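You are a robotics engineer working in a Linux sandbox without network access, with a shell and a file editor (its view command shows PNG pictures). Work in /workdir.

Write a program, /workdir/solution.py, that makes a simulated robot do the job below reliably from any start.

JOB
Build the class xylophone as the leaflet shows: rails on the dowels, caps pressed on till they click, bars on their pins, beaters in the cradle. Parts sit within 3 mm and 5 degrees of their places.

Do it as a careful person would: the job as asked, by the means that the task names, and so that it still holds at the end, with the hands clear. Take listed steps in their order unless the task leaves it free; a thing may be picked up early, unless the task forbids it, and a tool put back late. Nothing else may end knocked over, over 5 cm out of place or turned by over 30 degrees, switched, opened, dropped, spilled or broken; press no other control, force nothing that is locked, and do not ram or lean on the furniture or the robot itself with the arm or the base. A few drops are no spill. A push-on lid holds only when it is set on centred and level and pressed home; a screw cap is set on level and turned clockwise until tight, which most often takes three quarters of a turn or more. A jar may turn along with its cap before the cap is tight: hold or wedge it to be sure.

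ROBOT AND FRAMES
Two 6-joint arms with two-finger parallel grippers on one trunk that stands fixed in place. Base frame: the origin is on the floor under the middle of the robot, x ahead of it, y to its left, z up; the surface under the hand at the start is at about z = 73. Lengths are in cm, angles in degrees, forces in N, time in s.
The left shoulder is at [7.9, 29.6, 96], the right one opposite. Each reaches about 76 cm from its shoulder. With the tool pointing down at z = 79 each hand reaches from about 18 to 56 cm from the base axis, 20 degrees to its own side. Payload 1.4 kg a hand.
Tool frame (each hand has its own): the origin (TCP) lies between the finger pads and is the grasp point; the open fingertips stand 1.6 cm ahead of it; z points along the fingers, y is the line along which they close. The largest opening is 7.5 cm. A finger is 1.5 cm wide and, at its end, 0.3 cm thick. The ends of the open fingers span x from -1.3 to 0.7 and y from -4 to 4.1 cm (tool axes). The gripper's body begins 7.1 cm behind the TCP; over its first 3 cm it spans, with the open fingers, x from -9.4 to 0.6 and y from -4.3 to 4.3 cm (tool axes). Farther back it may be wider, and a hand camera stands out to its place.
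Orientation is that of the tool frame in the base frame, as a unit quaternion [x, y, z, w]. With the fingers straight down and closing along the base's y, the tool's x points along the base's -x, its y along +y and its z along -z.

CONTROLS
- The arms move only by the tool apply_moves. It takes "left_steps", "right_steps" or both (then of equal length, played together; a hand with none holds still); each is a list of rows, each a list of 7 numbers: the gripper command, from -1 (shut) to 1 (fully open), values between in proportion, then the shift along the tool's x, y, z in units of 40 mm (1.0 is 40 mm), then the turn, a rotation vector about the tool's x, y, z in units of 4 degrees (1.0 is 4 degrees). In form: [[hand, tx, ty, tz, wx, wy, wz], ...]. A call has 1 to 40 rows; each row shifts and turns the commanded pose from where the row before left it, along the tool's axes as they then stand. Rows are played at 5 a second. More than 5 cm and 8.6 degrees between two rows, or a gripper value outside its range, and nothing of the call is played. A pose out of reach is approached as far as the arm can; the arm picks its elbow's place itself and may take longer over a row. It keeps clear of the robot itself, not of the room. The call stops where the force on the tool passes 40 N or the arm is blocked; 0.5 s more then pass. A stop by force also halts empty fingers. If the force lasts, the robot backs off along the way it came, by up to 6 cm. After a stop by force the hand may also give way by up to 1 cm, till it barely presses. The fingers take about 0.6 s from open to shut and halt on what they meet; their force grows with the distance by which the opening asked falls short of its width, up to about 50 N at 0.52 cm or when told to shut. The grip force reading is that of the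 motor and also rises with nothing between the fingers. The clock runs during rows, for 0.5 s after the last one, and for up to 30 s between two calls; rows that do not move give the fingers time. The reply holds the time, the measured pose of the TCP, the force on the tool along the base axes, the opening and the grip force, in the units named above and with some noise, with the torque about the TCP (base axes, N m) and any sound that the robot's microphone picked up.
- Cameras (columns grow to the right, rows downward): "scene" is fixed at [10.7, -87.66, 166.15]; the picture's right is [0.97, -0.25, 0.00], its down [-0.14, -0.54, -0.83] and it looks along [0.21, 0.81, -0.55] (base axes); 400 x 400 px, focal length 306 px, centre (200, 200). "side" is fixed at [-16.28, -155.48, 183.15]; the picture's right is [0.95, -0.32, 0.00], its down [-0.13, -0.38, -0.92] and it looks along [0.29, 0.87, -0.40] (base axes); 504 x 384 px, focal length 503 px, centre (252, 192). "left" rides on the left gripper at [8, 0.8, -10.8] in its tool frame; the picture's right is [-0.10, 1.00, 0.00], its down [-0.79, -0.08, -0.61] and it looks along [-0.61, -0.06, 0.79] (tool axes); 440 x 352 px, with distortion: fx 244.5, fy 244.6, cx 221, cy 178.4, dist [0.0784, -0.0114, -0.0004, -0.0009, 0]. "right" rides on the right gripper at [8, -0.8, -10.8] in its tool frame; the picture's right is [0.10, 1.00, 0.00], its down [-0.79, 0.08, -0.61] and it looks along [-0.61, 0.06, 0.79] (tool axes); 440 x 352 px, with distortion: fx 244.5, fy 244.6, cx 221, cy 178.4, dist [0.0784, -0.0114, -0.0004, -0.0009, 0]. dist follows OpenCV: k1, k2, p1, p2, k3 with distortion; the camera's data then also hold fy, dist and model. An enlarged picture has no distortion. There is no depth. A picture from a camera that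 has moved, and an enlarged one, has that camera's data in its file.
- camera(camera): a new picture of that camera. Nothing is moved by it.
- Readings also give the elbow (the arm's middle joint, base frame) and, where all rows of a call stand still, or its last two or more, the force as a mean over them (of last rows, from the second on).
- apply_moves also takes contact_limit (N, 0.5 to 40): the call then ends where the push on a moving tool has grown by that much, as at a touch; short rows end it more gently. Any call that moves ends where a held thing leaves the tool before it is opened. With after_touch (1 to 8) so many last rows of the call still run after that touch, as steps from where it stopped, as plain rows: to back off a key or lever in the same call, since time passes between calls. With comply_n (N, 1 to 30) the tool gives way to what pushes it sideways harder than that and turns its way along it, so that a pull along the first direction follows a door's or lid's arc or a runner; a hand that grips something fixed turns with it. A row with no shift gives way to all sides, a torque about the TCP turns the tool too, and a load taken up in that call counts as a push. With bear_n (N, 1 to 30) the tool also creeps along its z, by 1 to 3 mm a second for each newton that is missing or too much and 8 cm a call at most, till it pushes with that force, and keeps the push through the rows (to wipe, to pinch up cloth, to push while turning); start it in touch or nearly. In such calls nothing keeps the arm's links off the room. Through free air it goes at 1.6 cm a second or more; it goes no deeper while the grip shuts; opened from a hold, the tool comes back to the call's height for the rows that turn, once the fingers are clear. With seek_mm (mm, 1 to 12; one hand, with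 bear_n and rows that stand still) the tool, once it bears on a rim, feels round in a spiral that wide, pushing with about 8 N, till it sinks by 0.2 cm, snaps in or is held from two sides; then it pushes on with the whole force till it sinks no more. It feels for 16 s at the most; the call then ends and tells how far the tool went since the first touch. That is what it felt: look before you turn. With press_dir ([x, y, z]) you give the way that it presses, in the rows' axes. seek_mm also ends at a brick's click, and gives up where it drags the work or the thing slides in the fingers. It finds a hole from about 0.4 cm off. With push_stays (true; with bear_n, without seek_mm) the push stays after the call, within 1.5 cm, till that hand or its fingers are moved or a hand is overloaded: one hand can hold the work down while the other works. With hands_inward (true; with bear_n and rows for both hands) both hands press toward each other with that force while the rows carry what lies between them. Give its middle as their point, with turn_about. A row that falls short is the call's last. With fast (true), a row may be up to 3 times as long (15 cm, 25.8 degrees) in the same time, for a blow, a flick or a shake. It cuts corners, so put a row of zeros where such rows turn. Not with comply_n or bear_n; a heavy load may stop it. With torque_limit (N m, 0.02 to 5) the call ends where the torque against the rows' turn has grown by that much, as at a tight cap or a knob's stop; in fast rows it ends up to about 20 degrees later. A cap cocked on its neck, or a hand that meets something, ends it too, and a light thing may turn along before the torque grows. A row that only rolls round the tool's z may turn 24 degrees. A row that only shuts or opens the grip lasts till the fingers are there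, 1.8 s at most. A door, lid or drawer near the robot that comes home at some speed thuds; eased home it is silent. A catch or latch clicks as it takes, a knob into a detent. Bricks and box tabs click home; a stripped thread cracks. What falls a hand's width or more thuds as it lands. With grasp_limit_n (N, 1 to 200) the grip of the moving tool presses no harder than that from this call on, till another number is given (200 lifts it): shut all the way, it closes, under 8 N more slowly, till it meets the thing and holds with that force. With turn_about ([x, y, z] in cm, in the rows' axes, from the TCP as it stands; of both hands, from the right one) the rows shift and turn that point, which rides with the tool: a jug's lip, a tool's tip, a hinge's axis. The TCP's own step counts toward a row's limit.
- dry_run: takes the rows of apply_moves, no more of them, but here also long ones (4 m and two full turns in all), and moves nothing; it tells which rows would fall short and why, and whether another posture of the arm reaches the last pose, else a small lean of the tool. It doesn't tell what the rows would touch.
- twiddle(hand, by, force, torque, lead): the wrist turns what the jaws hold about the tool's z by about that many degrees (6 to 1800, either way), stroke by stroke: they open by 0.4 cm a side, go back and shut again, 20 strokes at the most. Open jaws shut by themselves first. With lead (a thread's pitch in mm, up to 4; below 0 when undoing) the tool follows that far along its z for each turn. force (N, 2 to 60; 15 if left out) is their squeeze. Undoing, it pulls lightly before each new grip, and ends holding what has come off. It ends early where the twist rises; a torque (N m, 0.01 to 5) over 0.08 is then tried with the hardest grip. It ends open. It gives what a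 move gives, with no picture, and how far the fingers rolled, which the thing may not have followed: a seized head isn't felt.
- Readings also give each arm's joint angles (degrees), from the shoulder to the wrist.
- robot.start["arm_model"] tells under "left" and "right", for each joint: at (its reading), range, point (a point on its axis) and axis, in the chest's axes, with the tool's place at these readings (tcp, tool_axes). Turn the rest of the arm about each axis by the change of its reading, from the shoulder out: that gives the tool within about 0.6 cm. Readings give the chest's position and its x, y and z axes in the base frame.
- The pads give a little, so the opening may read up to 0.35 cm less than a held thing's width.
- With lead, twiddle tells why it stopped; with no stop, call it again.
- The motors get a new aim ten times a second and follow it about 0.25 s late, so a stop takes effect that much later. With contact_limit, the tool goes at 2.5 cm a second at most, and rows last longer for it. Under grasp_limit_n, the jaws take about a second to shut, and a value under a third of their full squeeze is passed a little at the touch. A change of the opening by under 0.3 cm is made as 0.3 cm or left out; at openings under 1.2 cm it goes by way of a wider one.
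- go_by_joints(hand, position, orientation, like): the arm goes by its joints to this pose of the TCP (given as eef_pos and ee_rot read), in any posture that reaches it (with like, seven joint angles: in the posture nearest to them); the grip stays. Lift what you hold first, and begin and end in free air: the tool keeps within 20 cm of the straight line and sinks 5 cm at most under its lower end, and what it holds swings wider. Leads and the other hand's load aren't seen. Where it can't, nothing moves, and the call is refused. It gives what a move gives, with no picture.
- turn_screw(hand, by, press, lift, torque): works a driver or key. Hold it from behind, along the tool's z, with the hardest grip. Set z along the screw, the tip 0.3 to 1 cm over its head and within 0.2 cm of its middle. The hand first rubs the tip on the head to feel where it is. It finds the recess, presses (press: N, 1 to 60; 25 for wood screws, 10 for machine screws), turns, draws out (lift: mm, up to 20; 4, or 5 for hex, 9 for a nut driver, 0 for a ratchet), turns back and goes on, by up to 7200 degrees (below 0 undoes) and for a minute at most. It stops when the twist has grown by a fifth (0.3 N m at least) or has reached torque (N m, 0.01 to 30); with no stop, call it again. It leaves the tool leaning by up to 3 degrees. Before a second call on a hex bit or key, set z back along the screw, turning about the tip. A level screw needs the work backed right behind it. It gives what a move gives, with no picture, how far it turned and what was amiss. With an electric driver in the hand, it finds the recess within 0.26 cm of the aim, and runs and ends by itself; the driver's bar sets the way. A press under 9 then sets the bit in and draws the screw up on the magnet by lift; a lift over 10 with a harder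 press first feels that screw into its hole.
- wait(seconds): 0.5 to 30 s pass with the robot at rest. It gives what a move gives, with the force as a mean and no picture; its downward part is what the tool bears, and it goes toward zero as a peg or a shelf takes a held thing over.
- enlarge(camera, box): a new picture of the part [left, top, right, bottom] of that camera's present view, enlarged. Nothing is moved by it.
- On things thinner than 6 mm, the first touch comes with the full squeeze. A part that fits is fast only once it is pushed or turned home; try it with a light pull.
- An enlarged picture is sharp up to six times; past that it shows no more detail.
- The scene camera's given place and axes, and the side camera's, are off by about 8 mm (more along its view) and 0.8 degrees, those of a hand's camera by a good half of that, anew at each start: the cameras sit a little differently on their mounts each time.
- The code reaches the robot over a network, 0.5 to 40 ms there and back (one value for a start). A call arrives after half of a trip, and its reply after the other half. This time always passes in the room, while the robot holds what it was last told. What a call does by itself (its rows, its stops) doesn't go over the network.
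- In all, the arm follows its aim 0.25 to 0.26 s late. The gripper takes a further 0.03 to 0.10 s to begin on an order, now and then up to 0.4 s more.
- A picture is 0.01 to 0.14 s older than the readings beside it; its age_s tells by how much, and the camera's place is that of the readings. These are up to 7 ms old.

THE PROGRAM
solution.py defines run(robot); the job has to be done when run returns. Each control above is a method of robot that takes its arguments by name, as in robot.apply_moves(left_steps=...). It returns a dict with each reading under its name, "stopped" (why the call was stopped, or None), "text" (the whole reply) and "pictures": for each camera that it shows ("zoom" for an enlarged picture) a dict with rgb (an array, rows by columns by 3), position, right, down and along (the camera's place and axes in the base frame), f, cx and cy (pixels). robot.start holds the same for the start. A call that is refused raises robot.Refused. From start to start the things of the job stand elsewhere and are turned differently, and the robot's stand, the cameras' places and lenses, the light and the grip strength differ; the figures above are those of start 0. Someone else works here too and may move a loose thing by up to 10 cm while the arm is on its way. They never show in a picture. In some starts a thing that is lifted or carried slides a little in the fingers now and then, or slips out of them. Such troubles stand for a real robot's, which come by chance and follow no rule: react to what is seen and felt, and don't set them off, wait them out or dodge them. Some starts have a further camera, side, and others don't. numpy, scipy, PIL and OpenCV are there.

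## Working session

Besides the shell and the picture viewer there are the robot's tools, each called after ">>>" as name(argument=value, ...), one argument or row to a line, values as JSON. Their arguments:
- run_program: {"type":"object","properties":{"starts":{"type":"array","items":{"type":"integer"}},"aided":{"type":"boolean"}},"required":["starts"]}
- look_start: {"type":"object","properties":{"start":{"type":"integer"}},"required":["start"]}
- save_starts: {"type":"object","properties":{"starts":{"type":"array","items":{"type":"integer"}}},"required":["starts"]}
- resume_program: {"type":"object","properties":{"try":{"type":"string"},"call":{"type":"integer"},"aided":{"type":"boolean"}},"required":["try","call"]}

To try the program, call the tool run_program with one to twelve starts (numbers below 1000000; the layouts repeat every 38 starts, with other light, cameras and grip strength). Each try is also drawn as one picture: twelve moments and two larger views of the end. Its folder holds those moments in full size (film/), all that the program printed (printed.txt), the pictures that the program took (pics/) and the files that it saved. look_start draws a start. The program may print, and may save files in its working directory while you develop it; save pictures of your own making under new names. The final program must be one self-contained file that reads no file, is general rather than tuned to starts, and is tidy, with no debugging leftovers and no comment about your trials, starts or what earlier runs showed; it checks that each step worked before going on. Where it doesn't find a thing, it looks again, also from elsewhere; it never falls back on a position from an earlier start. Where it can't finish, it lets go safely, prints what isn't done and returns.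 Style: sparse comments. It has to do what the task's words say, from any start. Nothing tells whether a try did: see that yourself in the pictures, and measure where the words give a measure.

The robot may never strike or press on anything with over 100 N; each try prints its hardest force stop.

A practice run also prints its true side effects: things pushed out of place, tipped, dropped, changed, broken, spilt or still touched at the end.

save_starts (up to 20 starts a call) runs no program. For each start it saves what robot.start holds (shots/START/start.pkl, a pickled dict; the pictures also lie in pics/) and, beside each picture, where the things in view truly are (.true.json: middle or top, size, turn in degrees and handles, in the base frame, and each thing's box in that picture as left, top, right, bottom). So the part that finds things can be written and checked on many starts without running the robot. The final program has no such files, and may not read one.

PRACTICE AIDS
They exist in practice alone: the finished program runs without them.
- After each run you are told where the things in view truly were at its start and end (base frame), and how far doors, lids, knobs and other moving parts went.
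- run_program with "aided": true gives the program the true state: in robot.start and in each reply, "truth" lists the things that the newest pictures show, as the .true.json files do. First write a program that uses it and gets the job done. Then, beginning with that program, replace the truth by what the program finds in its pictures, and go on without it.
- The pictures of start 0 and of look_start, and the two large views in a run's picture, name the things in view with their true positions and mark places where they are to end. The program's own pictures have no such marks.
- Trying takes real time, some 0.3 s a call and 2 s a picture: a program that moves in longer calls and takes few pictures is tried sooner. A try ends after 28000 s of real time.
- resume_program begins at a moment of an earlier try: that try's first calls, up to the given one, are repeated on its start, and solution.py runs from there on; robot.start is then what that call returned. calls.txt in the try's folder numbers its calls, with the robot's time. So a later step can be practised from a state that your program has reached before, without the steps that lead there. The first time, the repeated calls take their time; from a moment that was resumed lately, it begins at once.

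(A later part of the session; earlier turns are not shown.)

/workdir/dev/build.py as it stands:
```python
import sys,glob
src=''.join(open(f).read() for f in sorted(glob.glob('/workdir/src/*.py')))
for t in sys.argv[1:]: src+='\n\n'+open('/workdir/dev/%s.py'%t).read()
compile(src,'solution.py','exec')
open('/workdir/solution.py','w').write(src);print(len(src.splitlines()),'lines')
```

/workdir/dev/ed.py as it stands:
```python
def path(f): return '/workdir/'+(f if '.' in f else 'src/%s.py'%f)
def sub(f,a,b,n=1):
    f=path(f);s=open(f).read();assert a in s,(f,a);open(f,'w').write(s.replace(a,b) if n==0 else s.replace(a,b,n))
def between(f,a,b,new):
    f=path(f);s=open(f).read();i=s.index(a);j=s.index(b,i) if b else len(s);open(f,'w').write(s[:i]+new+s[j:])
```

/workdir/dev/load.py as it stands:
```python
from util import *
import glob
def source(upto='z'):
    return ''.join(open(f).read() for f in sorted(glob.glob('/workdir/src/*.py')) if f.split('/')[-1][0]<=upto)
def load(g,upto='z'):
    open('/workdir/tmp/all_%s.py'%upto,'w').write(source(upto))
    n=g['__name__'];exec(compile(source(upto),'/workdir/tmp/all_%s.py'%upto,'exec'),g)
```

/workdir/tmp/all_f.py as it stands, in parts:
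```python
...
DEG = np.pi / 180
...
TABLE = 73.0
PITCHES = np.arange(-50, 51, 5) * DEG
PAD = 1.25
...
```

```bash
cd /workdir && cat dev/t54.py; cat src/a_kin.py | sed -n 1,153p
```

```text
from fake import *
k=27;kit=kit_from(globals(),truth(k));r=Rob(k);arms=[Arm(r,h) for h in('left','right')];a=arms[0]
np.set_printoptions(precision=2,suppress=True,linewidth=200)
steps=list(kit.steps());p=kit.parts[5]
for j in range(5): kit.parts[j].T=kit.T@steps[j][1];kit.parts[j].fitted=True
T=p.T=kit.T@flat(float(sys.argv[1]),25,-1.2,30.8*DEG)@p.lying(pose(R=rot(Y*90*DEG)));kit.leeway=0
relief=Relief(kit.obstacles(p),0);g=p.grips(T);ef=effort(a,T@g.pose);print(apply(T,p.mark))
q=a.cal.joints(T@g.pose);sl=slack(a.side,q);q2=a.cal.joints(pose(Z*HOVER)@T@g.pose);sl2=slack(a.side,q2)
for k in np.flatnonzero((sl>-15*DEG)&(g.width>2)):
    P=T@g.pose[k];c=hand_cloud(3.1,False);gp=relief.gaps(P,c[:,None],.5)
    print('eff %.1f slack %.0f %.0f body %.2f'%(ef[k],sl[k]/DEG,sl2[k]/DEG,gp.min()),c[gp.argmin()],apply(inv(kit.T)@P,c[gp.argmin()]),P[:3,2],q[k]/DEG)
"""Builds the class xylophone: rails, caps, bars, beaters. Lengths in cm, angles in radians."""
import contextlib
import functools
import itertools
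from collections import namedtuple

import cv2
import numpy as np
from scipy import ndimage
from scipy.linalg import block_diag
from scipy.spatial import ConvexHull, cKDTree
from scipy.spatial.transform import Rotation

DEG = np.pi / 180
X, Y, Z = np.eye(3)


# ---------------------------------------------------------------- poses

def rot(v):
    return cv2.Rodrigues(np.asarray(v, float))[0]


def rotvec(R):
    return Rotation.from_matrix(R[:3, :3]).as_rotvec()


def pose(p=(0, 0, 0), R=None):
    T = np.eye(4)
    T[:3, 3] = p
    if R is not None:
        T[:3, :3] = R
    return T


def inv(T):
    return np.linalg.inv(T)


def apply(T, P):
    return np.asarray(P, float) @ T[:3, :3].T + T[:3, 3]


def flat(x, y, z, yaw=0.0):
    return pose((x, y, z), rot(Z * yaw))


def shifted(T, d):
    return pose(T[:3, 3] + d, T[:3, :3])


def nudged(T, d):
    """T shifted by d[:3] and turned about its own origin by d[3:], both in the outer axes."""
    return pose(T[:3, 3] + d[:3], rot(d[3:]) @ T[:3, :3])


def diff(A, B):
    """The d with nudged(B, d) == A."""
    return np.r_[A[:3, 3] - B[:3, 3], rotvec(A[:3, :3] @ B[:3, :3].T)]


def straight(A, B, pace=1.5):
    """Poses from A to B, without A."""
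    d = diff(B, A)
    n = int(np.ceil(max(np.linalg.norm(d[:3]) / pace, np.linalg.norm(d[3:]) / (5 * DEG)) - 1e-6))
    return [nudged(A, d * (i + 1) / n) for i in range(n)]


def spread(shifts, degrees, T=np.eye(4)):
    """A covariance of shifts along and turns about the axes of T."""
    root = block_diag(T[:3, :3], T[:3, :3]) * np.r_[np.ones(3) * shifts, np.ones(3) * degrees * DEG]
    return root @ root.T


def yaw_of(T):
    return np.arctan2(T[1, 0], T[0, 0])


def wrap(a, period=2 * np.pi):
    return (a + period / 2) % period - period / 2


def unit(v):
    return v / np.maximum(np.linalg.norm(v, axis=-1, keepdims=True), 1e-12)


def tool(p, yaw=0.0, pitch=0.0):
    """Fingers down, leaning ahead by pitch, the whole turned by yaw; they close level."""
    return pose(p, rot(Z * yaw) @ rot(-Y * pitch) @ np.diag([-1.0, 1, -1]))


# ---------------------------------------------------------------- arm kinematics

UPPER, FORE, BEND, WRIST = 26.4, np.hypot(24.5, 6), np.arctan2(6, 24.5), 7.4
TCP = np.array([4.4, 0, 16.63])
Q_LOW = np.array([-148, -88, -64, -88, -88, -118]) * DEG
Q_HIGH = np.array([148, 118, 69, 88, 88, 118]) * DEG
AXES = np.array([Z, Y, Y, Y, -Z, X])
LINKS = np.array([(2, 0, 0), (0, 0, UPPER), (24.5, 0, 6), (WRIST, 0, 0), (0, 0, 0), (TCP[2], 0, -TCP[0])])


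def fk(side, q, axes=False):
    """Tool pose of the arm on this side (+1 left), or a stack of them; with axes also each joint's point and axis."""
    p, R, points, dirs = np.array([6.0, 30.0 * side, 96.0]), np.eye(3), [], []
    for angle, axis, link in zip(np.moveaxis(q, -1, 0)[..., None, None], AXES, LINKS):
        points.append(p)
        dirs.append(R @ axis)
        along = np.outer(axis, axis)
        R = R @ (along + np.cos(angle) * (np.eye(3) - along) + np.sin(angle) * np.cross(np.eye(3), axis))
        p = p + R @ link
    T = np.zeros(q.shape[:-1] + (4, 4))
    T[..., :3, :3], T[..., :3, 3], T[..., 3, 3] = R @ np.array([Z, Y, -X]), p, 1
    return (T, np.array(points), np.array(dirs)) if axes else T


def jacobian(side, q):
    T, points, dirs = fk(side, q, True)
    return np.vstack([np.cross(dirs, T[:3, 3] - points).T, dirs.T])


def ik(side, T):
    """Joint angles for a tool pose, or a stack of them; beyond the arm's length the elbow comes out straight."""
    R = T[..., :3, :3]
    x, y, z = np.moveaxis(T[..., :3, 3] - R @ TCP - (6, 30 * side, 96), -1, 0)
    swing = np.arctan2(y, x)
    R, c, s = np.moveaxis(R, (-2, -1), (0, 1)), np.cos(swing), np.sin(swing)
    out, across, up = c * R[0] + s * R[1], c * R[1] - s * R[0], R[2]
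    dip, turn = np.arctan2(-up[2], out[2]), -np.arcsin(np.clip(across[2], -1, 1))
    c, s = np.cos(dip), np.sin(dip)
    roll = np.arctan2(s * out[1] + c * up[1], np.sin(turn) * (c * out[1] - s * up[1]) + np.cos(turn) * across[1])
    r, h = np.hypot(x, y) - 2 - WRIST * c, z + WRIST * s
    bend = np.arccos(np.clip((r * r + h * h - UPPER ** 2 - FORE ** 2) / (2 * UPPER * FORE), -1, 1))
    shoulder = np.arctan2(r, h) - np.arctan2(FORE * np.sin(bend), UPPER + FORE * np.cos(bend))
    elbow = bend - np.pi / 2 + BEND
    return np.stack([swing, shoulder, elbow, dip - shoulder - elbow, turn, roll], -1)


def gravity(q):
    """Roughly what the arm's weight does at joints 2 to 5."""
    upper, fore, dip = np.moveaxis(np.cumsum(q[..., 1:4], -1), -1, 0)
    wrist = (1.1 + 0.7 * np.cos(q[..., 4])) * np.cos(dip)
    elbow = wrist + 4.9 * np.cos(fore) + 1.2 * np.sin(fore)
    return np.stack([elbow + 8.4 * np.sin(upper), elbow, wrist, -0.7 * np.sin(dip) * np.sin(q[..., 4])], -1)


def slack(side, q):
    """How far (radians) the arm stays from its joints' ends and from the plate it stands on; below 0 out of reach."""
    points = np.array([(8, 0.8 * side, -10.8), (0.6, 2.2, 0.8), (0.6, -2.2, 0.8), (1, 6, -8.6), (1, -6, -8.6),
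                       (-9, 4.7, -8), (-9, -4.7, -8)])
    front, top = np.array([(19.2, 87.2)] + [(17.9, 87)] * 2 + [(15.5, 91)] * 2 + [(18.7, 90.4)] * 2).T
    x, y, z = np.moveaxis(fk(side, q)[..., :3, :] @ np.c_[points, np.ones(7)].T, -2, 0)
    room = np.minimum(np.maximum(x - front, z - top).min(-1), np.hypot(x[..., 0] - 6, y[..., 0] - 30 * side) - 10.7)
    return np.minimum(np.minimum(q - Q_LOW, Q_HIGH - q).min(-1), room / 7)
```

```bash
cd /workdir/dev && cat > e.py <<'EOF'
from ed import *
sub('e_kit',"PITCHES = np.arange(-50, 51, 5) * DEG","PITCHES = np.r_[-50:-35:2.5, -35:35:5, 35:51:2.5] * DEG")
EOF
python3 e.py; cd .. && python3 dev/build.py dbg && cd dev && (time python3 mock.py 27 "put(max(range(2,6),key=lambda i:kit.parts[i].T[0,3]),16.8,25,30.8,Y,90,-1.2)") 2>&1 | tail -8; grep -E "TROUBLE|LOSE|PICK cap|SET" ../tmp/mock27/log.txt | cut -c1-170 | head -20
```

```text
1968 lines
MOCK settles cap [-0.  0.  1.]
rai@59 rai@106 cap@151 cap@191 cap@232 set0 cap@302 lose cap lose cap set90 lose cap set20 lose cap set0 red@448 set0 ora@519 yel@564 gre@609 tea@654 blu@699 set0 pur@774 pin@818 set0 bea@893 bea@946 set2 | looks 12 real 171
not in place: []

real	2m51.735s
user	2m43.671s
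sys	0m8.109s
[151 110] PICK cap left at [46.02 16.52 74.19] up [-0.  0.  1.] pitch 35 yaw 68 cost 3.3 open 1.6+1.5 to [62.23  9.2  79.35] up [0. 0. 1.] cpu 13
[191 148] PICK cap right at [ 33.   -32.54  74.23] up [0. 0. 1.] pitch 25 yaw 43 cost 1.3 open 1.6+1.5 to [ 60.28 -22.2   79.35] up [0. 0. 1.] cpu 10
[232 187] PICK cap right at [ 44.6  -42.97  74.2 ] up [-0.  0.  1.] pitch 10 yaw -69 cost 2.7 open 1.6+1.5 to [36.  -9.5 74.2] up [0. 0. 1.] cpu 12
[249 201] SET cap [-17.  -3.   0.]
[260 213] PICK cap left at [36.  -9.5 74.2] up [0. 0. 1.] pitch 15 yaw -30 cost 0.6 open 1.6+1.5 to [52.25  9.2  79.35] up [0. 0. 1.] cpu 10
[302 250] LOSE cap
[308 254] LOSE cap
[313 255] PICK cap left at [69.33 18.25 73.79] up [ 1. -0.  0.] pitch 40 yaw -14 cost 14.6 open 2.1+1.5 to [45.   17.64 74.98] up [1. 0. 0.] cpu 26
[330 267] SET cap [-8.   24.14  0.78]
[339 277] LOSE cap
[347 285] PICK cap left at [45.02 17.77 74.99] up [ 1.  0. -0.] pitch 35 yaw -90 cost 7.1 open 1.6+1.5 to [45.02 17.54 74.46] up [0.34 0.   0.94] cpu 4
[365 300] SET cap [-7.98 24.04  0.26]
[374 310] LOSE cap
[382 321] PICK cap left at [45.05 17.69 74.2 ] up [ 0. -0.  1.] pitch 10 yaw -65 cost 2.3 open 1.6+1.5 to [36.   8.5 74.2] up [0. 0. 1.] cpu 3
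[398 333] SET cap [-17.  15.   0.]
[409 344] PICK cap right at [36.   8.5 74.2] up [0. 0. 1.] pitch 15 yaw 15 cost 0.3 open 1.6+1.5 to [ 54.2  -22.2   79.35] up [0. 0. 1.] cpu 0
[464 394] SET red [-17. -12.   0.]
[717 607] SET blue [-17.  21.   0.]
[836 706] SET pink [-14.  15.   0.]
[973 829] SET beater [-14.   -24.02   0.82]
```

>>> run_program(
  starts=[317,333,304,323,331,328,332,305,309,315,320,338],
)

```text
start 317: the program ran to its end; ended at 616 s after 382 calls; force stops 0; side effects: none; picture: runs/029_start317/film.png
truly, at the start (base frame, cm): pinned felt rail middle [19.7, -16.4, 73.4], turned -90.0 degrees; pinned felt rail middle [27.5, -5.0, 75.7], turned -95.0 degrees; red note bar middle [46.7, -36.6, 74.7], turned -90.0 degrees; orange note bar middle [46.7, 19.5, 74.7], turned -90.0 degrees; yellow note bar middle [46.7, -46.4, 74.7], turned -90.0 degrees; green note bar middle [46.7, 9.7, 74.7], turned -90.0 degrees; teal note bar middle [30.2, -44.4, 74.7], turned 89.0 degrees; blue note bar middle [46.7, 24.4, 74.7], turned -90.0 degrees; purple note bar middle [46.7, -41.5, 74.7], turned -90.0 degrees; pink note bar middle [46.7, 14.6, 74.7], turned -90.0 degrees; xylophone beater middle [44.9, 29.2, 76.1], turned 91.0 degrees; xylophone beater middle [44.8, -51.2, 76.1], turned 91.0 degrees; black dowel cap middle [32.1, 20.6, 75.0], turned -45.0 degrees; black dowel cap middle [31.2, 24.5, 75.0], turned 10.0 degrees; black dowel cap middle [29.0, -31.5, 75.0], turned 54.0 degrees; black dowel cap middle [29.5, -35.7, 75.0], turned 66.0 degrees
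truly, at the end (base frame, cm): pinned felt rail middle [19.7, -16.4, 73.4], turned -90.0 degrees; pinned felt rail middle [52.1, -11.0, 79.7], turned -94.0 degrees; red note bar middle [46.7, -36.6, 74.7], turned -90.0 degrees; orange note bar middle [46.7, 19.5, 74.7], turned -90.0 degrees; yellow note bar middle [46.7, -46.4, 74.7], turned -90.0 degrees; green note bar middle [46.7, 9.7, 74.7], turned -90.0 degrees; teal note bar middle [30.2, -44.4, 74.7], turned 89.0 degrees; blue note bar middle [46.7, 24.4, 74.7], turned -90.0 degrees; purple note bar middle [46.7, -41.5, 74.7], turned -90.0 degrees; pink note bar middle [46.7, 14.6, 74.7], turned -90.0 degrees; xylophone beater middle [44.9, 29.2, 76.1], turned 91.0 degrees; xylophone beater middle [44.8, -51.2, 76.1], turned 91.0 degrees; black dowel cap middle [32.1, 20.6, 75.0], turned -45.0 degrees; black dowel cap middle [31.2, 24.5, 75.0], turned 10.0 degrees; black dowel cap middle [29.0, -31.5, 75.0], turned 54.0 degrees; black dowel cap middle [29.5, -35.7, 75.0], turned 66.0 degrees
Not finished: the rail can't be taken where it lies. Still to be fitted: rail, cap, cap, cap, cap, red bar, orange bar, yellow bar, green bar, teal bar, blue bar, purple bar, pink bar, beater, beater.
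rai@140 [146 rail has moved] lose rail [164 fingers didn't close on rail] rai@216 lose rail lose rail lose rail [381 rail can't be taken where it lies] | looks 57 real 597

start 333: the program ran to its end; ended at 1246 s after 1112 calls; force stops 0; side effects: none; picture: runs/029_start333/film.png
truly, at the start (base frame, cm): pinned felt rail middle [22.1, -29.0, 75.5], turned -97.0 degrees; pinned felt rail middle [29.3, -6.0, 75.7], turned -90.0 degrees; red note bar middle [46.7, -31.6, 74.7], turned -90.0 degrees; orange note bar middle [46.7, 24.5, 74.7], turned -90.0 degrees; yellow note bar middle [46.7, -41.4, 74.7], turned -90.0 degrees; green note bar middle [24.7, 20.3, 74.7], turned -14.0 degrees; teal note bar middle [46.7, -26.7, 74.7], turned -90.0 degrees; blue note bar middle [46.7, 29.4, 74.7], turned -90.0 degrees; purple note bar middle [46.7, -36.5, 74.7], turned -90.0 degrees; pink note bar middle [49.5, 15.7, 74.7], turned -81.0 degrees; xylophone beater middle [44.9, 34.2, 76.1], turned 91.0 degrees; xylophone beater middle [44.8, -46.2, 76.1], turned 91.0 degrees; black dowel cap middle [31.7, 28.4, 75.0], turned -9.0 degrees; black dowel cap middle [37.9, 16.0, 75.0], turned 132.0 degrees; black dowel cap middle [24.7, -9.3, 75.0], turned -12.0 degrees; black dowel cap middle [29.1, -37.0, 75.0], turned 36.0 degrees
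truly, at the end (base frame, cm): pinned felt rail middle [44.1, -6.0, 79.7], turned -86.0 degrees; pinned felt rail middle [52.1, -6.0, 79.7], turned -93.0 degrees; red note bar middle [48.0, 5.3, 80.2], turned -90.0 degrees; orange note bar middle [48.0, 2.1, 80.2], turned -90.0 degrees; yellow note bar middle [48.0, -1.1, 80.2], turned -90.0 degrees; green note bar middle [48.2, -4.3, 80.2], turned -90.0 degrees; teal note bar middle [48.2, -7.4, 80.2], turned -90.0 degrees; blue note bar middle [48.1, -10.6, 80.2], turned 90.0 degrees; purple note bar middle [48.1, -14.0, 80.2], turned -90.0 degrees; pink note bar middle [48.2, -17.3, 80.2], turned -90.0 degrees; xylophone beater middle [38.0, -6.8, 76.9], turned 0.0 degrees; xylophone beater middle [34.6, -6.8, 76.9], turned 0.0 degrees; black dowel cap middle [43.1, 9.7, 80.2], turned -24.0 degrees; black dowel cap middle [53.1, 9.6, 80.2], turned -134.0 degrees; black dowel cap middle [51.1, -21.7, 80.2], turned 15.0 degrees; black dowel cap middle [45.0, -21.7, 80.2], turned 110.0 degrees
rai@55 rai@97 set0 cap@173 cap@218 cap@269 cap@314 [322 cap has moved] red@369 ora@409 [428 stopped in row 1 (left hand): held thing left ] lose orange yel@476 gre@521 tea@563 blu@609 set0 pur@687 pin@735 set0 bea@827 bea@870 [894 beater isn't seen between fingers] set2 OFF blue blu@991 OFF purple pur@1050 | looks 7 real 1433

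start 304: the program ran to its end; ended at 1126 s after 1038 calls; force stops 0; side effects: none; picture: runs/029_start304/film.png
truly, at the start (base frame, cm): pinned felt rail middle [22.5, 14.3, 75.6], turned 98.0 degrees; pinned felt rail middle [29.3, -1.0, 75.7], turned -90.0 degrees; red note bar middle [46.7, -26.6, 74.7], turned -90.0 degrees; orange note bar middle [46.7, 29.5, 74.7], turned -90.0 degrees; yellow note bar middle [46.7, -36.4, 74.7], turned -90.0 degrees; green note bar middle [46.7, 19.7, 74.7], turned -90.0 degrees; teal note bar middle [46.7, -21.7, 74.7], turned -90.0 degrees; blue note bar middle [47.9, 33.9, 74.7], turned 93.0 degrees; purple note bar middle [46.7, -31.5, 74.7], turned -90.0 degrees; pink note bar middle [45.1, 24.3, 74.7], turned 84.0 degrees; xylophone beater middle [44.9, 39.2, 76.1], turned 91.0 degrees; xylophone beater middle [44.8, -41.2, 76.1], turned 91.0 degrees; black dowel cap middle [30.7, 23.9, 75.0], turned 81.0 degrees; black dowel cap middle [29.4, 27.0, 75.0], turned -72.0 degrees; black dowel cap middle [28.0, -26.1, 75.0], turned 169.0 degrees; xylophone work board middle [39.6, -1.0, 74.8], turned -90.0 degrees
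truly, at the end (base frame, cm): pinned felt rail middle [44.1, -0.9, 79.7], turned 94.0 degrees; pinned felt rail middle [52.1, -0.9, 79.7], turned -93.0 degrees; red note bar middle [48.0, 10.4, 80.2], turned -90.0 degrees; orange note bar middle [48.1, 7.2, 80.2], turned -90.0 degrees; yellow note bar middle [48.2, 4.0, 80.2], turned -90.0 degrees; green note bar middle [48.0, 0.8, 80.2], turned -90.0 degrees; teal note bar middle [48.0, -2.4, 80.2], turned -90.0 degrees; blue note bar middle [48.1, -5.6, 80.2], turned 90.0 degrees; purple note bar middle [48.2, -8.8, 80.2], turned -90.0 degrees; pink note bar middle [48.1, -12.1, 80.2], turned -90.0 degrees; xylophone beater middle [37.8, -1.7, 76.9], turned 0.0 degrees; xylophone beater middle [34.8, -1.6, 76.9], turned 0.0 degrees; black dowel cap middle [53.1, 14.7, 80.2], turned 53.0 degrees; black dowel cap middle [43.1, 14.7, 80.2], turned 60.0 degrees; black dowel cap middle [45.1, -16.6, 80.2], turned -92.0 degrees; black power lead middle [61.1, -39.2, 73.3]
rai@52 set0 rai@137 [154 rail has moved] [162 rail has moved] set0 cap@231 cap@311 cap@362 cap@411 red@461 ora@504 yel@564 gre@609 tea@655 blu@704 pur@745 pin@791 set0 bea@865 bea@909 set2 | looks 6 real 1287

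start 323: the program ran to its end; ended at 1255 s after 1102 calls; force stops 0; side effects: none; picture: runs/029_start323/film.png
truly, at the start (base frame, cm): pinned felt rail middle [35.3, -11.0, 75.7], turned -90.0 degrees; pinned felt rail middle [39.3, -11.0, 75.7], turned -90.0 degrees; red note bar middle [56.7, -36.6, 74.7], turned -90.0 degrees; orange note bar middle [56.7, 19.5, 74.7], turned -90.0 degrees; yellow note bar middle [56.7, -46.4, 74.7], turned -90.0 degrees; green note bar middle [56.7, 9.7, 74.7], turned -90.0 degrees; teal note bar middle [56.7, -31.7, 74.7], turned -90.0 degrees; blue note bar middle [56.7, 24.4, 74.7], turned -90.0 degrees; purple note bar middle [56.7, -41.5, 74.7], turned -90.0 degrees; pink note bar middle [56.7, 14.6, 74.7], turned -90.0 degrees; xylophone beater middle [54.9, 29.2, 76.1], turned 91.0 degrees; xylophone beater middle [54.8, -51.2, 76.1], turned 91.0 degrees; black dowel cap middle [47.7, 24.2, 75.0], turned 164.0 degrees; black dowel cap middle [37.8, 20.9, 75.0], turned -88.0 degrees; black dowel cap middle [44.4, -46.6, 75.0], turned 142.0 degrees; xylophone work board middle [49.6, -11.0, 74.8], turned -90.0 degrees
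truly, at the end (base frame, cm): pinned felt rail middle [54.1, -10.9, 79.7], turned -87.0 degrees; pinned felt rail middle [62.1, -10.9, 79.7], turned -94.0 degrees; red note bar middle [58.2, 0.3, 80.2], turned -91.0 degrees; orange note bar middle [58.1, -2.8, 80.2], turned -90.0 degrees; yellow note bar middle [58.2, -6.1, 80.2], turned -91.0 degrees; green note bar middle [58.1, -9.2, 80.2], turned -90.0 degrees; teal note bar middle [58.2, -12.4, 80.2], turned -90.0 degrees; blue note bar middle [58.2, -15.6, 80.2], turned -90.0 degrees; purple note bar middle [58.2, -18.8, 80.2], turned -90.0 degrees; pink note bar middle [58.2, -22.2, 80.2], turned -90.0 degrees; xylophone beater middle [47.9, -11.8, 76.9], turned 0.0 degrees; xylophone beater middle [44.8, -11.8, 76.9], turned 0.0 degrees; black dowel cap middle [63.1, 4.6, 80.2], turned 106.0 degrees; black dowel cap middle [53.2, 4.7, 80.2], turned -114.0 degrees
rai@58 rai@105 cap@151 [184 cap has slid in fingers] set0 cap@263 cap@315 cap@373 set90 lose cap set20 lose cap red@491 ora@539 yel@599 gre@645 set0 tea@721 blu@765 set0 pur@840 pin@888 set0 bea@959 bea@1004 | looks 8 real 1401

start 331: the program ran to its end; ended at 1310 s after 1140 calls; force stops 0; side effects: none; picture: runs/029_start331/film.png
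truly, at the start (base frame, cm): pinned felt rail middle [35.3, -6.0, 75.7], turned -90.0 degrees; pinned felt rail middle [39.3, -6.0, 75.7], turned -90.0 degrees; red note bar middle [49.3, -32.3, 74.7], turned -90.0 degrees; orange note bar middle [56.7, 24.5, 74.7], turned -90.0 degrees; yellow note bar middle [56.7, -41.4, 74.7], turned -90.0 degrees; green note bar middle [56.7, 14.7, 74.7], turned -90.0 degrees; teal note bar middle [56.7, -26.7, 74.7], turned -90.0 degrees; blue note bar middle [38.3, 27.0, 74.7], turned -116.0 degrees; purple note bar middle [53.6, -37.0, 74.7], turned 85.0 degrees; pink note bar middle [56.7, 19.6, 74.7], turned -90.0 degrees; xylophone beater middle [54.9, 34.2, 76.1], turned 91.0 degrees; xylophone beater middle [54.8, -46.2, 76.1], turned 91.0 degrees; black dowel cap middle [46.9, 17.0, 75.0], turned -103.0 degrees; black dowel cap middle [45.4, -42.4, 75.0], turned 53.0 degrees; black dowel cap middle [33.9, -32.0, 75.0], turned 71.0 degrees; xylophone work board middle [49.6, -6.0, 74.8], turned -90.0 degrees
truly, at the end (base frame, cm): pinned felt rail middle [62.1, -6.0, 79.7], turned -94.0 degrees; pinned felt rail middle [54.1, -5.9, 79.7], turned -87.0 degrees; red note bar middle [58.2, 5.2, 80.2], turned 88.0 degrees; orange note bar middle [58.1, 2.1, 80.2], turned -91.0 degrees; yellow note bar middle [58.2, -1.1, 80.2], turned -92.0 degrees; green note bar middle [58.2, -4.4, 80.2], turned -90.0 degrees; teal note bar middle [58.2, -7.5, 80.2], turned -88.0 degrees; blue note bar middle [58.2, -10.6, 80.2], turned 90.0 degrees; purple note bar middle [58.2, -13.8, 80.2], turned 90.0 degrees; pink note bar middle [58.1, -17.2, 80.2], turned 90.0 degrees; xylophone beater middle [48.0, -6.9, 76.9], turned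 0.0 degrees; xylophone beater middle [44.7, -6.9, 76.9], turned 0.0 degrees; black dowel cap middle [63.1, 9.6, 80.2], turned -128.0 degrees; black dowel cap middle [55.1, -21.7, 80.2], turned 129.0 degrees
rai@57 rai@101 cap@143 cap@205 cap@255 set0 cap@329 lose cap set20 [360 stopped in row 1 (left hand): held thing left ] lose cap set90 lose cap set20 lose cap red@484 set0 ora@560 yel@602 gre@644 tea@689 blu@732 set0 pur@809 pin@854 set0 [900 fingers don't get down around pink bar] bea@943 bea@990 OFF green gre@1059 | looks 10 real 1460

start 328: the program ran to its end; ended at 1200 s after 1071 calls; force stops 0; side effects: none; picture: runs/029_start328/film.png
truly, at the start (base frame, cm): pinned felt rail middle [30.3, 4.0, 75.7], turned -90.0 degrees; pinned felt rail middle [26.3, -7.4, 74.5], turned 88.0 degrees; red note bar middle [51.7, -21.6, 74.7], turned -90.0 degrees; orange note bar middle [35.8, 41.0, 74.7], turned -8.0 degrees; yellow note bar middle [51.7, -31.4, 74.7], turned -90.0 degrees; green note bar middle [51.7, 24.7, 74.7], turned -90.0 degrees; teal note bar middle [51.7, -16.7, 74.7], turned -90.0 degrees; blue note bar middle [51.7, 39.4, 74.7], turned -90.0 degrees; purple note bar middle [51.7, -26.5, 74.7], turned -90.0 degrees; pink note bar middle [58.5, 29.3, 74.7], turned -88.0 degrees; xylophone beater middle [49.9, 44.2, 76.1], turned 91.0 degrees; xylophone beater middle [49.8, -36.2, 76.1], turned 91.0 degrees; black dowel cap middle [42.7, 35.5, 75.0], turned -161.0 degrees; black dowel cap middle [47.0, 31.1, 75.0], turned 7.0 degrees; black dowel cap middle [35.2, -28.5, 75.0], turned -91.0 degrees; black dowel cap middle [33.9, -17.9, 75.0], turned 109.0 degrees
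truly, at the end (base frame, cm): pinned felt rail middle [57.1, 4.1, 79.7], turned -94.0 degrees; pinned felt rail middle [49.1, 4.1, 79.7], turned 93.0 degrees; red note bar middle [53.2, 15.4, 80.2], turned 90.0 degrees; orange note bar middle [53.1, 12.2, 80.2], turned -90.0 degrees; yellow note bar middle [53.1, 8.9, 80.2], turned 89.0 degrees; green note bar middle [53.0, 5.8, 80.2], turned -90.0 degrees; teal note bar middle [53.1, 2.6, 80.2], turned -90.0 degrees; blue note bar middle [53.1, -0.6, 80.2], turned -90.0 degrees; purple note bar middle [53.2, -3.8, 80.2], turned -90.0 degrees; pink note bar middle [53.1, -7.2, 80.2], turned 90.0 degrees; xylophone beater middle [42.9, 3.2, 76.9], turned -1.0 degrees; xylophone beater middle [39.6, 3.1, 76.9], turned 0.0 degrees; black dowel cap middle [58.1, 19.7, 80.2], turned -82.0 degrees; black dowel cap middle [48.1, 19.7, 80.2], turned -24.0 degrees; purple jack plug middle [64.0, 32.2, 73.6], turned 180.0 degrees
rai@53 set0 rai@125 [143 stopped in row 26 (left hand): held thing left] lose rail set0 cap@227 cap@274 cap@325 cap@375 red@426 set0 [467 fingers don't get down around red bar] ora@509 yel@550 set0 gre@626 tea@669 blu@715 pur@759 pin@810 [817 pink bar has moved] set0 bea@893 bea@938 set2 | looks 7 real 1307

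start 332: the program ran to its end; ended at 951 s after 919 calls; force stops 0; side effects: none; picture: runs/029_start332/film.png
truly, at the start (base frame, cm): pinned felt rail middle [24.7, -8.9, 75.7], turned 89.0 degrees; pinned felt rail middle [29.3, -16.0, 75.7], turned -90.0 degrees; red note bar middle [46.7, -41.6, 74.7], turned -90.0 degrees; orange note bar middle [29.5, 18.8, 74.7], turned -85.0 degrees; yellow note bar middle [46.7, -51.4, 74.7], turned -90.0 degrees; green note bar middle [46.7, 4.7, 74.7], turned -90.0 degrees; teal note bar middle [46.7, -36.7, 74.7], turned -90.0 degrees; blue note bar middle [48.9, 28.5, 73.5], turned -88.0 degrees; purple note bar middle [46.7, -46.5, 74.7], turned -90.0 degrees; pink note bar middle [46.7, 9.6, 74.7], turned -90.0 degrees; xylophone beater middle [44.9, 24.2, 76.1], turned 91.0 degrees; xylophone beater middle [44.8, -56.2, 76.1], turned 91.0 degrees; black dowel cap middle [55.8, 10.8, 75.0], turned 34.0 degrees; black dowel cap middle [36.1, -47.9, 75.0], turned 11.0 degrees; black dowel cap middle [29.4, -39.6, 75.0], turned -34.0 degrees; xylophone work board middle [39.6, -16.0, 74.8], turned -90.0 degrees
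truly, at the end (base frame, cm): pinned felt rail middle [44.0, -16.0, 79.7], turned 94.0 degrees; pinned felt rail middle [52.0, -16.0, 79.7], turned -94.0 degrees; red note bar middle [48.0, -4.7, 80.2], turned -90.0 degrees; orange note bar middle [48.1, -7.9, 80.2], turned -90.0 degrees; yellow note bar middle [47.9, -11.0, 80.2], turned -90.0 degrees; green note bar middle [48.0, -14.2, 80.2], turned -90.0 degrees; teal note bar middle [48.1, -17.4, 80.2], turned -90.0 degrees; blue note bar middle [48.2, -20.6, 80.2], turned -90.0 degrees; purple note bar middle [48.2, -23.9, 80.2], turned -91.0 degrees; pink note bar middle [48.0, -27.2, 80.2], turned -90.0 degrees; xylophone beater middle [34.8, -17.0, 76.9], turned 0.0 degrees; xylophone beater middle [37.8, -16.9, 76.9], turned 0.0 degrees; black dowel cap middle [45.1, -31.7, 80.2], turned -150.0 degrees; black dowel cap middle [51.1, -31.7, 80.2], turned -151.0 degrees; black power plug middle [59.0, -43.0, 73.6], turned 0.0 degrees; xylophone work board middle [39.6, -16.0, 74.8], turned -90.0 degrees
rai@55 rai@100 cap@156 cap@209 cap@258 cap@306 red@351 ora@393 set0 yel@465 gre@508 tea@552 blu@606 set0 pur@677 pin@734 bea@776 bea@819 | looks 6 real 1099

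start 305: the program ran to its end; ended at 1352 s after 1115 calls; force stops 0; side effects: none; picture: runs/029_start305/film.png
truly, at the start (base frame, cm): pinned felt rail middle [35.3, -11.0, 75.7], turned -90.0 degrees; pinned felt rail middle [39.3, -11.0, 75.7], turned -90.0 degrees; red note bar middle [56.7, -36.6, 74.7], turned -90.0 degrees; orange note bar middle [56.7, 19.5, 74.7], turned -90.0 degrees; yellow note bar middle [56.7, -46.4, 74.7], turned -90.0 degrees; green note bar middle [37.6, 21.4, 74.7], turned 91.0 degrees; teal note bar middle [56.7, -31.7, 74.7], turned -90.0 degrees; blue note bar middle [56.7, 24.4, 74.7], turned -90.0 degrees; purple note bar middle [40.9, -42.2, 74.7], turned -31.0 degrees; pink note bar middle [56.7, 14.6, 74.7], turned -90.0 degrees; xylophone beater middle [54.9, 29.2, 76.1], turned 90.0 degrees; xylophone beater middle [54.8, -51.2, 76.1], turned 90.0 degrees; black dowel cap middle [45.1, 25.3, 75.0], turned -124.0 degrees; black dowel cap middle [34.5, 10.5, 75.0], turned -150.0 degrees; black dowel cap middle [31.4, -27.6, 73.8], turned -102.0 degrees; xylophone work board middle [49.6, -11.0, 74.8], turned -90.0 degrees
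truly, at the end (base frame, cm): pinned felt rail middle [54.1, -10.9, 79.7], turned -87.0 degrees; pinned felt rail middle [62.1, -10.9, 79.7], turned -94.0 degrees; red note bar middle [58.1, 0.3, 80.2], turned -92.0 degrees; orange note bar middle [58.2, -2.8, 80.2], turned -91.0 degrees; yellow note bar middle [58.2, -6.0, 80.2], turned -90.0 degrees; green note bar middle [58.1, -9.2, 80.2], turned -90.0 degrees; teal note bar middle [58.2, -12.4, 80.2], turned -90.0 degrees; blue note bar middle [58.2, -15.6, 80.2], turned 90.0 degrees; purple note bar middle [58.2, -18.8, 80.2], turned 90.0 degrees; pink note bar middle [57.9, -22.2, 80.2], turned -90.0 degrees; xylophone beater middle [47.8, -11.9, 76.9], turned 0.0 degrees; xylophone beater middle [44.6, -11.8, 76.9], turned 0.0 degrees; black dowel cap middle [53.2, 4.7, 80.2], turned 165.0 degrees; black dowel cap middle [63.1, 4.7, 80.2], turned 159.0 degrees
rai@54 rai@97 cap@151 cap@199 [245 stopped in row 5 (right hand): arm was blocked] cap@248 cap@291 lose cap lose cap [299 cap isn't where it was] lose cap lose cap [321 cap isn't where it was] lose cap lose cap [353 cap isn't where it was] red@428 ora@469 yel@512 gre@557 set0 tea@632 blu@672 set0 [716 fingers don't get down around blue bar] [725 blue bar has moved] pur@767 pin@813 set0 bea@883 bea@926 [951 beater isn't seen between fingers] set11 lose beater | looks 28 real 1450

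start 309: the program ran to its end; ended at 1128 s after 1031 calls; force stops 0; side effects: none; picture: runs/029_start309/film.png
truly, at the start (base frame, cm): pinned felt rail middle [25.3, 4.0, 75.7], turned -90.0 degrees; pinned felt rail middle [29.3, 4.0, 75.7], turned -90.0 degrees; red note bar middle [46.7, -21.6, 74.7], turned -90.0 degrees; orange note bar middle [46.7, 34.5, 74.7], turned -90.0 degrees; yellow note bar middle [46.7, -31.4, 74.7], turned -90.0 degrees; green note bar middle [46.7, 24.7, 74.7], turned -90.0 degrees; teal note bar middle [41.8, -16.2, 74.7], turned -93.0 degrees; blue note bar middle [46.7, 39.4, 74.7], turned -90.0 degrees; purple note bar middle [46.7, -26.5, 74.7], turned -90.0 degrees; pink note bar middle [26.6, 35.1, 74.7], turned -96.0 degrees; xylophone beater middle [44.9, 44.2, 76.1], turned 91.0 degrees; xylophone beater middle [44.9, -36.2, 76.1], turned 91.0 degrees; black dowel cap middle [37.1, 30.8, 75.0], turned 127.0 degrees; black dowel cap middle [32.1, 42.8, 75.0], turned -177.0 degrees; black dowel cap middle [29.2, -30.6, 75.0], turned -4.0 degrees; black dowel cap middle [34.4, -27.3, 75.0], turned -3.0 degrees
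truly, at the end (base frame, cm): pinned felt rail middle [44.1, 4.1, 79.7], turned -86.0 degrees; pinned felt rail middle [52.1, 4.1, 79.7], turned -93.0 degrees; red note bar middle [48.0, 15.3, 80.2], turned 90.0 degrees; orange note bar middle [48.1, 12.1, 80.2], turned -91.0 degrees; yellow note bar middle [48.1, 9.0, 80.2], turned -90.0 degrees; green note bar middle [48.2, 5.8, 80.2], turned -90.0 degrees; teal note bar middle [48.2, 2.6, 80.2], turned -90.0 degrees; blue note bar middle [48.1, -0.7, 80.2], turned -90.0 degrees; purple note bar middle [48.0, -3.8, 80.2], turned -90.0 degrees; pink note bar middle [48.2, -7.2, 80.2], turned 90.0 degrees; xylophone beater middle [37.8, 3.3, 76.9], turned 0.0 degrees; xylophone beater middle [34.7, 3.2, 76.9], turned 0.0 degrees; black dowel cap middle [43.1, 19.7, 80.2], turned 60.0 degrees; black dowel cap middle [53.1, 19.7, 80.2], turned 145.0 degrees; purple patch lead middle [61.1, 43.0, 73.3]; purple jack plug middle [59.0, 32.2, 73.6], turned -180.0 degrees
rai@56 [72 stopped in row 5 (left hand): held thing left ] lose rail set0 rai@152 cap@208 cap@256 cap@307 cap@358 red@404 set0 [450 fingers don't get down around red bar] ora@493 yel@537 gre@581 tea@625 blu@675 pur@738 pin@780 set0 bea@858 bea@903 set2 | looks 7 real 1243

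start 315: the program ran to its end; ended at 1121 s after 1021 calls; force stops 0; side effects: none; picture: runs/029_start315/film.png
truly, at the start (base frame, cm): pinned felt rail middle [30.3, -1.0, 75.7], turned -90.0 degrees; pinned felt rail middle [34.3, -1.0, 75.7], turned -90.0 degrees; red note bar middle [51.7, -26.6, 74.7], turned -90.0 degrees; orange note bar middle [51.7, 29.5, 74.7], turned -90.0 degrees; yellow note bar middle [51.7, -36.4, 74.7], turned -90.0 degrees; green note bar middle [51.7, 19.7, 74.7], turned -90.0 degrees; teal note bar middle [51.7, -21.7, 74.7], turned -90.0 degrees; blue note bar middle [51.7, 34.4, 74.7], turned -90.0 degrees; purple note bar middle [51.7, -31.5, 74.7], turned -90.0 degrees; pink note bar middle [39.0, 23.3, 74.7], turned 165.0 degrees; xylophone beater middle [49.9, 39.2, 76.1], turned 91.0 degrees; xylophone beater middle [49.8, -41.2, 76.1], turned 91.0 degrees; black dowel cap middle [27.2, -3.1, 73.8], turned -178.0 degrees; black dowel cap middle [33.1, 32.9, 75.0], turned 3.0 degrees; black dowel cap middle [35.8, -31.8, 75.0], turned 87.0 degrees; black dowel cap middle [28.5, -25.9, 75.0], turned -168.0 degrees
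truly, at the end (base frame, cm): pinned felt rail middle [49.1, -0.9, 79.7], turned -87.0 degrees; pinned felt rail middle [57.1, -0.9, 79.7], turned -93.0 degrees; red note bar middle [53.2, 10.4, 80.2], turned 90.0 degrees; orange note bar middle [53.2, 7.1, 80.2], turned -91.0 degrees; yellow note bar middle [53.2, 4.0, 80.2], turned -90.0 degrees; green note bar middle [53.2, 0.8, 80.2], turned -90.0 degrees; teal note bar middle [53.2, -2.5, 80.2], turned -92.0 degrees; blue note bar middle [53.0, -5.6, 80.2], turned -90.0 degrees; purple note bar middle [53.2, -8.9, 80.2], turned -92.0 degrees; pink note bar middle [53.1, -12.1, 80.2], turned 90.0 degrees; xylophone beater middle [43.0, -1.7, 76.9], turned 0.0 degrees; xylophone beater middle [39.8, -1.6, 76.9], turned 180.0 degrees; black dowel cap middle [48.2, 14.7, 80.2], turned 66.0 degrees; black dowel cap middle [58.1, 14.7, 80.2], turned -114.0 degrees; black dowel cap middle [50.1, -16.6, 80.2], turned 117.0 degrees; purple patch lead middle [66.1, 38.0, 73.3]
rai@55 rai@100 cap@147 cap@201 cap@248 [263 fingers don't get down around cap] cap@312 red@361 set0 ora@432 yel@474 gre@521 tea@568 blu@615 pur@663 pin@709 bea@753 [768 beater has moved] [776 beater has moved] bea@823 [849 beater isn't seen between fingers] set2 [906 beater isn't seated] lose beater | looks 8 real 1280

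start 320: the program ran to its end; ended at 1214 s after 1088 calls; force stops 0; side effects: none; picture: runs/029_start320/film.png
truly, at the start (base frame, cm): pinned felt rail middle [33.7, -17.3, 75.7], turned -91.0 degrees; pinned felt rail middle [39.3, -11.0, 75.7], turned -90.0 degrees; red note bar middle [56.7, -36.6, 74.7], turned -90.0 degrees; orange note bar middle [34.5, 15.7, 74.7], turned 179.0 degrees; yellow note bar middle [56.7, -46.4, 74.7], turned -90.0 degrees; green note bar middle [56.7, 9.7, 74.7], turned -90.0 degrees; teal note bar middle [56.7, -31.7, 74.7], turned -90.0 degrees; blue note bar middle [56.7, 24.4, 74.7], turned -90.0 degrees; purple note bar middle [56.7, -41.5, 74.7], turned -90.0 degrees; pink note bar middle [54.5, 16.3, 74.7], turned 87.0 degrees; xylophone beater middle [54.9, 29.2, 76.1], turned 90.0 degrees; xylophone beater middle [54.8, -51.2, 76.1], turned 90.0 degrees; black dowel cap middle [44.6, 24.6, 75.0], turned -156.0 degrees; black dowel cap middle [45.7, 18.6, 75.0], turned 143.0 degrees; black dowel cap middle [33.7, -36.7, 75.0], turned -23.0 degrees; black dowel cap middle [41.2, -31.5, 75.0], turned -176.0 degrees
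truly, at the end (base frame, cm): pinned felt rail middle [54.1, -11.0, 79.7], turned -86.0 degrees; pinned felt rail middle [62.1, -11.0, 79.7], turned -94.0 degrees; red note bar middle [58.1, 0.3, 80.2], turned -90.0 degrees; orange note bar middle [58.2, -2.8, 80.2], turned 90.0 degrees; yellow note bar middle [58.2, -6.0, 80.2], turned -90.0 degrees; green note bar middle [58.2, -9.2, 80.2], turned -90.0 degrees; teal note bar middle [58.2, -12.4, 80.2], turned -90.0 degrees; blue note bar middle [58.2, -15.6, 80.2], turned -90.0 degrees; purple note bar middle [58.2, -18.8, 80.2], turned -90.0 degrees; pink note bar middle [58.2, -22.2, 80.2], turned 90.0 degrees; xylophone beater middle [47.8, -11.7, 76.9], turned 0.0 degrees; xylophone beater middle [44.8, -11.7, 76.9], turned 0.0 degrees; black dowel cap middle [63.1, 4.6, 80.2], turned 163.0 degrees; black dowel cap middle [53.2, 4.6, 80.2], turned 41.0 degrees
rai@89 rai@134 cap@177 [222 stopped in row 5 (left hand): arm was blocked;] cap@225 cap@274 [282 cap has moved] cap@333 [341 cap has moved] red@390 ora@433 yel@476 gre@521 set0 tea@597 blu@657 set0 pur@732 pin@790 set0 bea@864 [886 fingers don't get down around beater] bea@937 [981 beater isn't seated] | looks 13 real 1371

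start 338: the program ran to its end; ended at 1183 s after 1062 calls; force stops 0; side effects: none; picture: runs/029_start338/film.png
truly, at the start (base frame, cm): pinned felt rail middle [34.8, -14.1, 75.7], turned 88.0 degrees; pinned felt rail middle [39.3, -16.0, 75.7], turned -90.0 degrees; red note bar middle [56.7, -41.6, 74.7], turned -90.0 degrees; orange note bar middle [56.7, 14.5, 74.7], turned -90.0 degrees; yellow note bar middle [56.7, -51.4, 74.7], turned -90.0 degrees; green note bar middle [43.0, 10.2, 74.7], turned -10.0 degrees; teal note bar middle [56.7, -36.7, 74.7], turned -90.0 degrees; blue note bar middle [56.7, 19.4, 74.7], turned -90.0 degrees; purple note bar middle [61.7, -46.2, 74.7], turned -86.0 degrees; pink note bar middle [56.7, 9.6, 74.7], turned -90.0 degrees; xylophone beater middle [54.9, 24.2, 76.1], turned 91.0 degrees; xylophone beater middle [54.8, -56.2, 76.1], turned 91.0 degrees; black dowel cap middle [38.0, 13.9, 75.0], turned 112.0 degrees; black dowel cap middle [36.3, 6.8, 75.0], turned 162.0 degrees; black dowel cap middle [41.6, -35.1, 75.0], turned 148.0 degrees; black dowel cap middle [37.8, -45.0, 75.0], turned 23.0 degrees
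truly, at the end (base frame, cm): pinned felt rail middle [54.1, -15.9, 79.7], turned 93.0 degrees; red note bar middle [58.2, -4.7, 80.2], turned -90.0 degrees; orange note bar middle [58.0, -7.9, 80.2], turned 90.0 degrees; yellow note bar middle [58.0, -11.0, 80.2], turned -90.0 degrees; green note bar middle [58.2, -14.2, 80.2], turned -90.0 degrees; teal note bar middle [58.2, -17.4, 80.2], turned -90.0 degrees; blue note bar middle [58.2, -20.6, 80.2], turned -91.0 degrees; purple note bar middle [58.2, -23.8, 80.2], turned -90.0 degrees; pink note bar middle [58.0, -27.1, 80.2], turned 90.0 degrees; xylophone beater middle [47.8, -16.7, 76.9], turned 0.0 degrees; xylophone beater middle [44.7, -16.8, 76.9], turned 0.0 degrees; black dowel cap middle [53.2, -0.3, 80.2], turned 125.0 degrees; black dowel cap middle [63.1, -0.3, 80.2], turned -172.0 degrees; xylophone work board middle [49.6, -16.0, 74.8], turned -90.0 degrees
rai@57 rai@117 cap@163 [247 stopped in row 5 (right hand): arm was blocked] cap@250 [294 stopped in row 5 (right hand): arm was blocked] cap@297 cap@339 red@382 ora@425 set0 yel@517 gre@558 tea@605 blu@653 set0 pur@729 pin@772 set0 bea@845 bea@888 [912 beater isn't seen between fingers] set10 lose beater | looks 14 real 1329
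```

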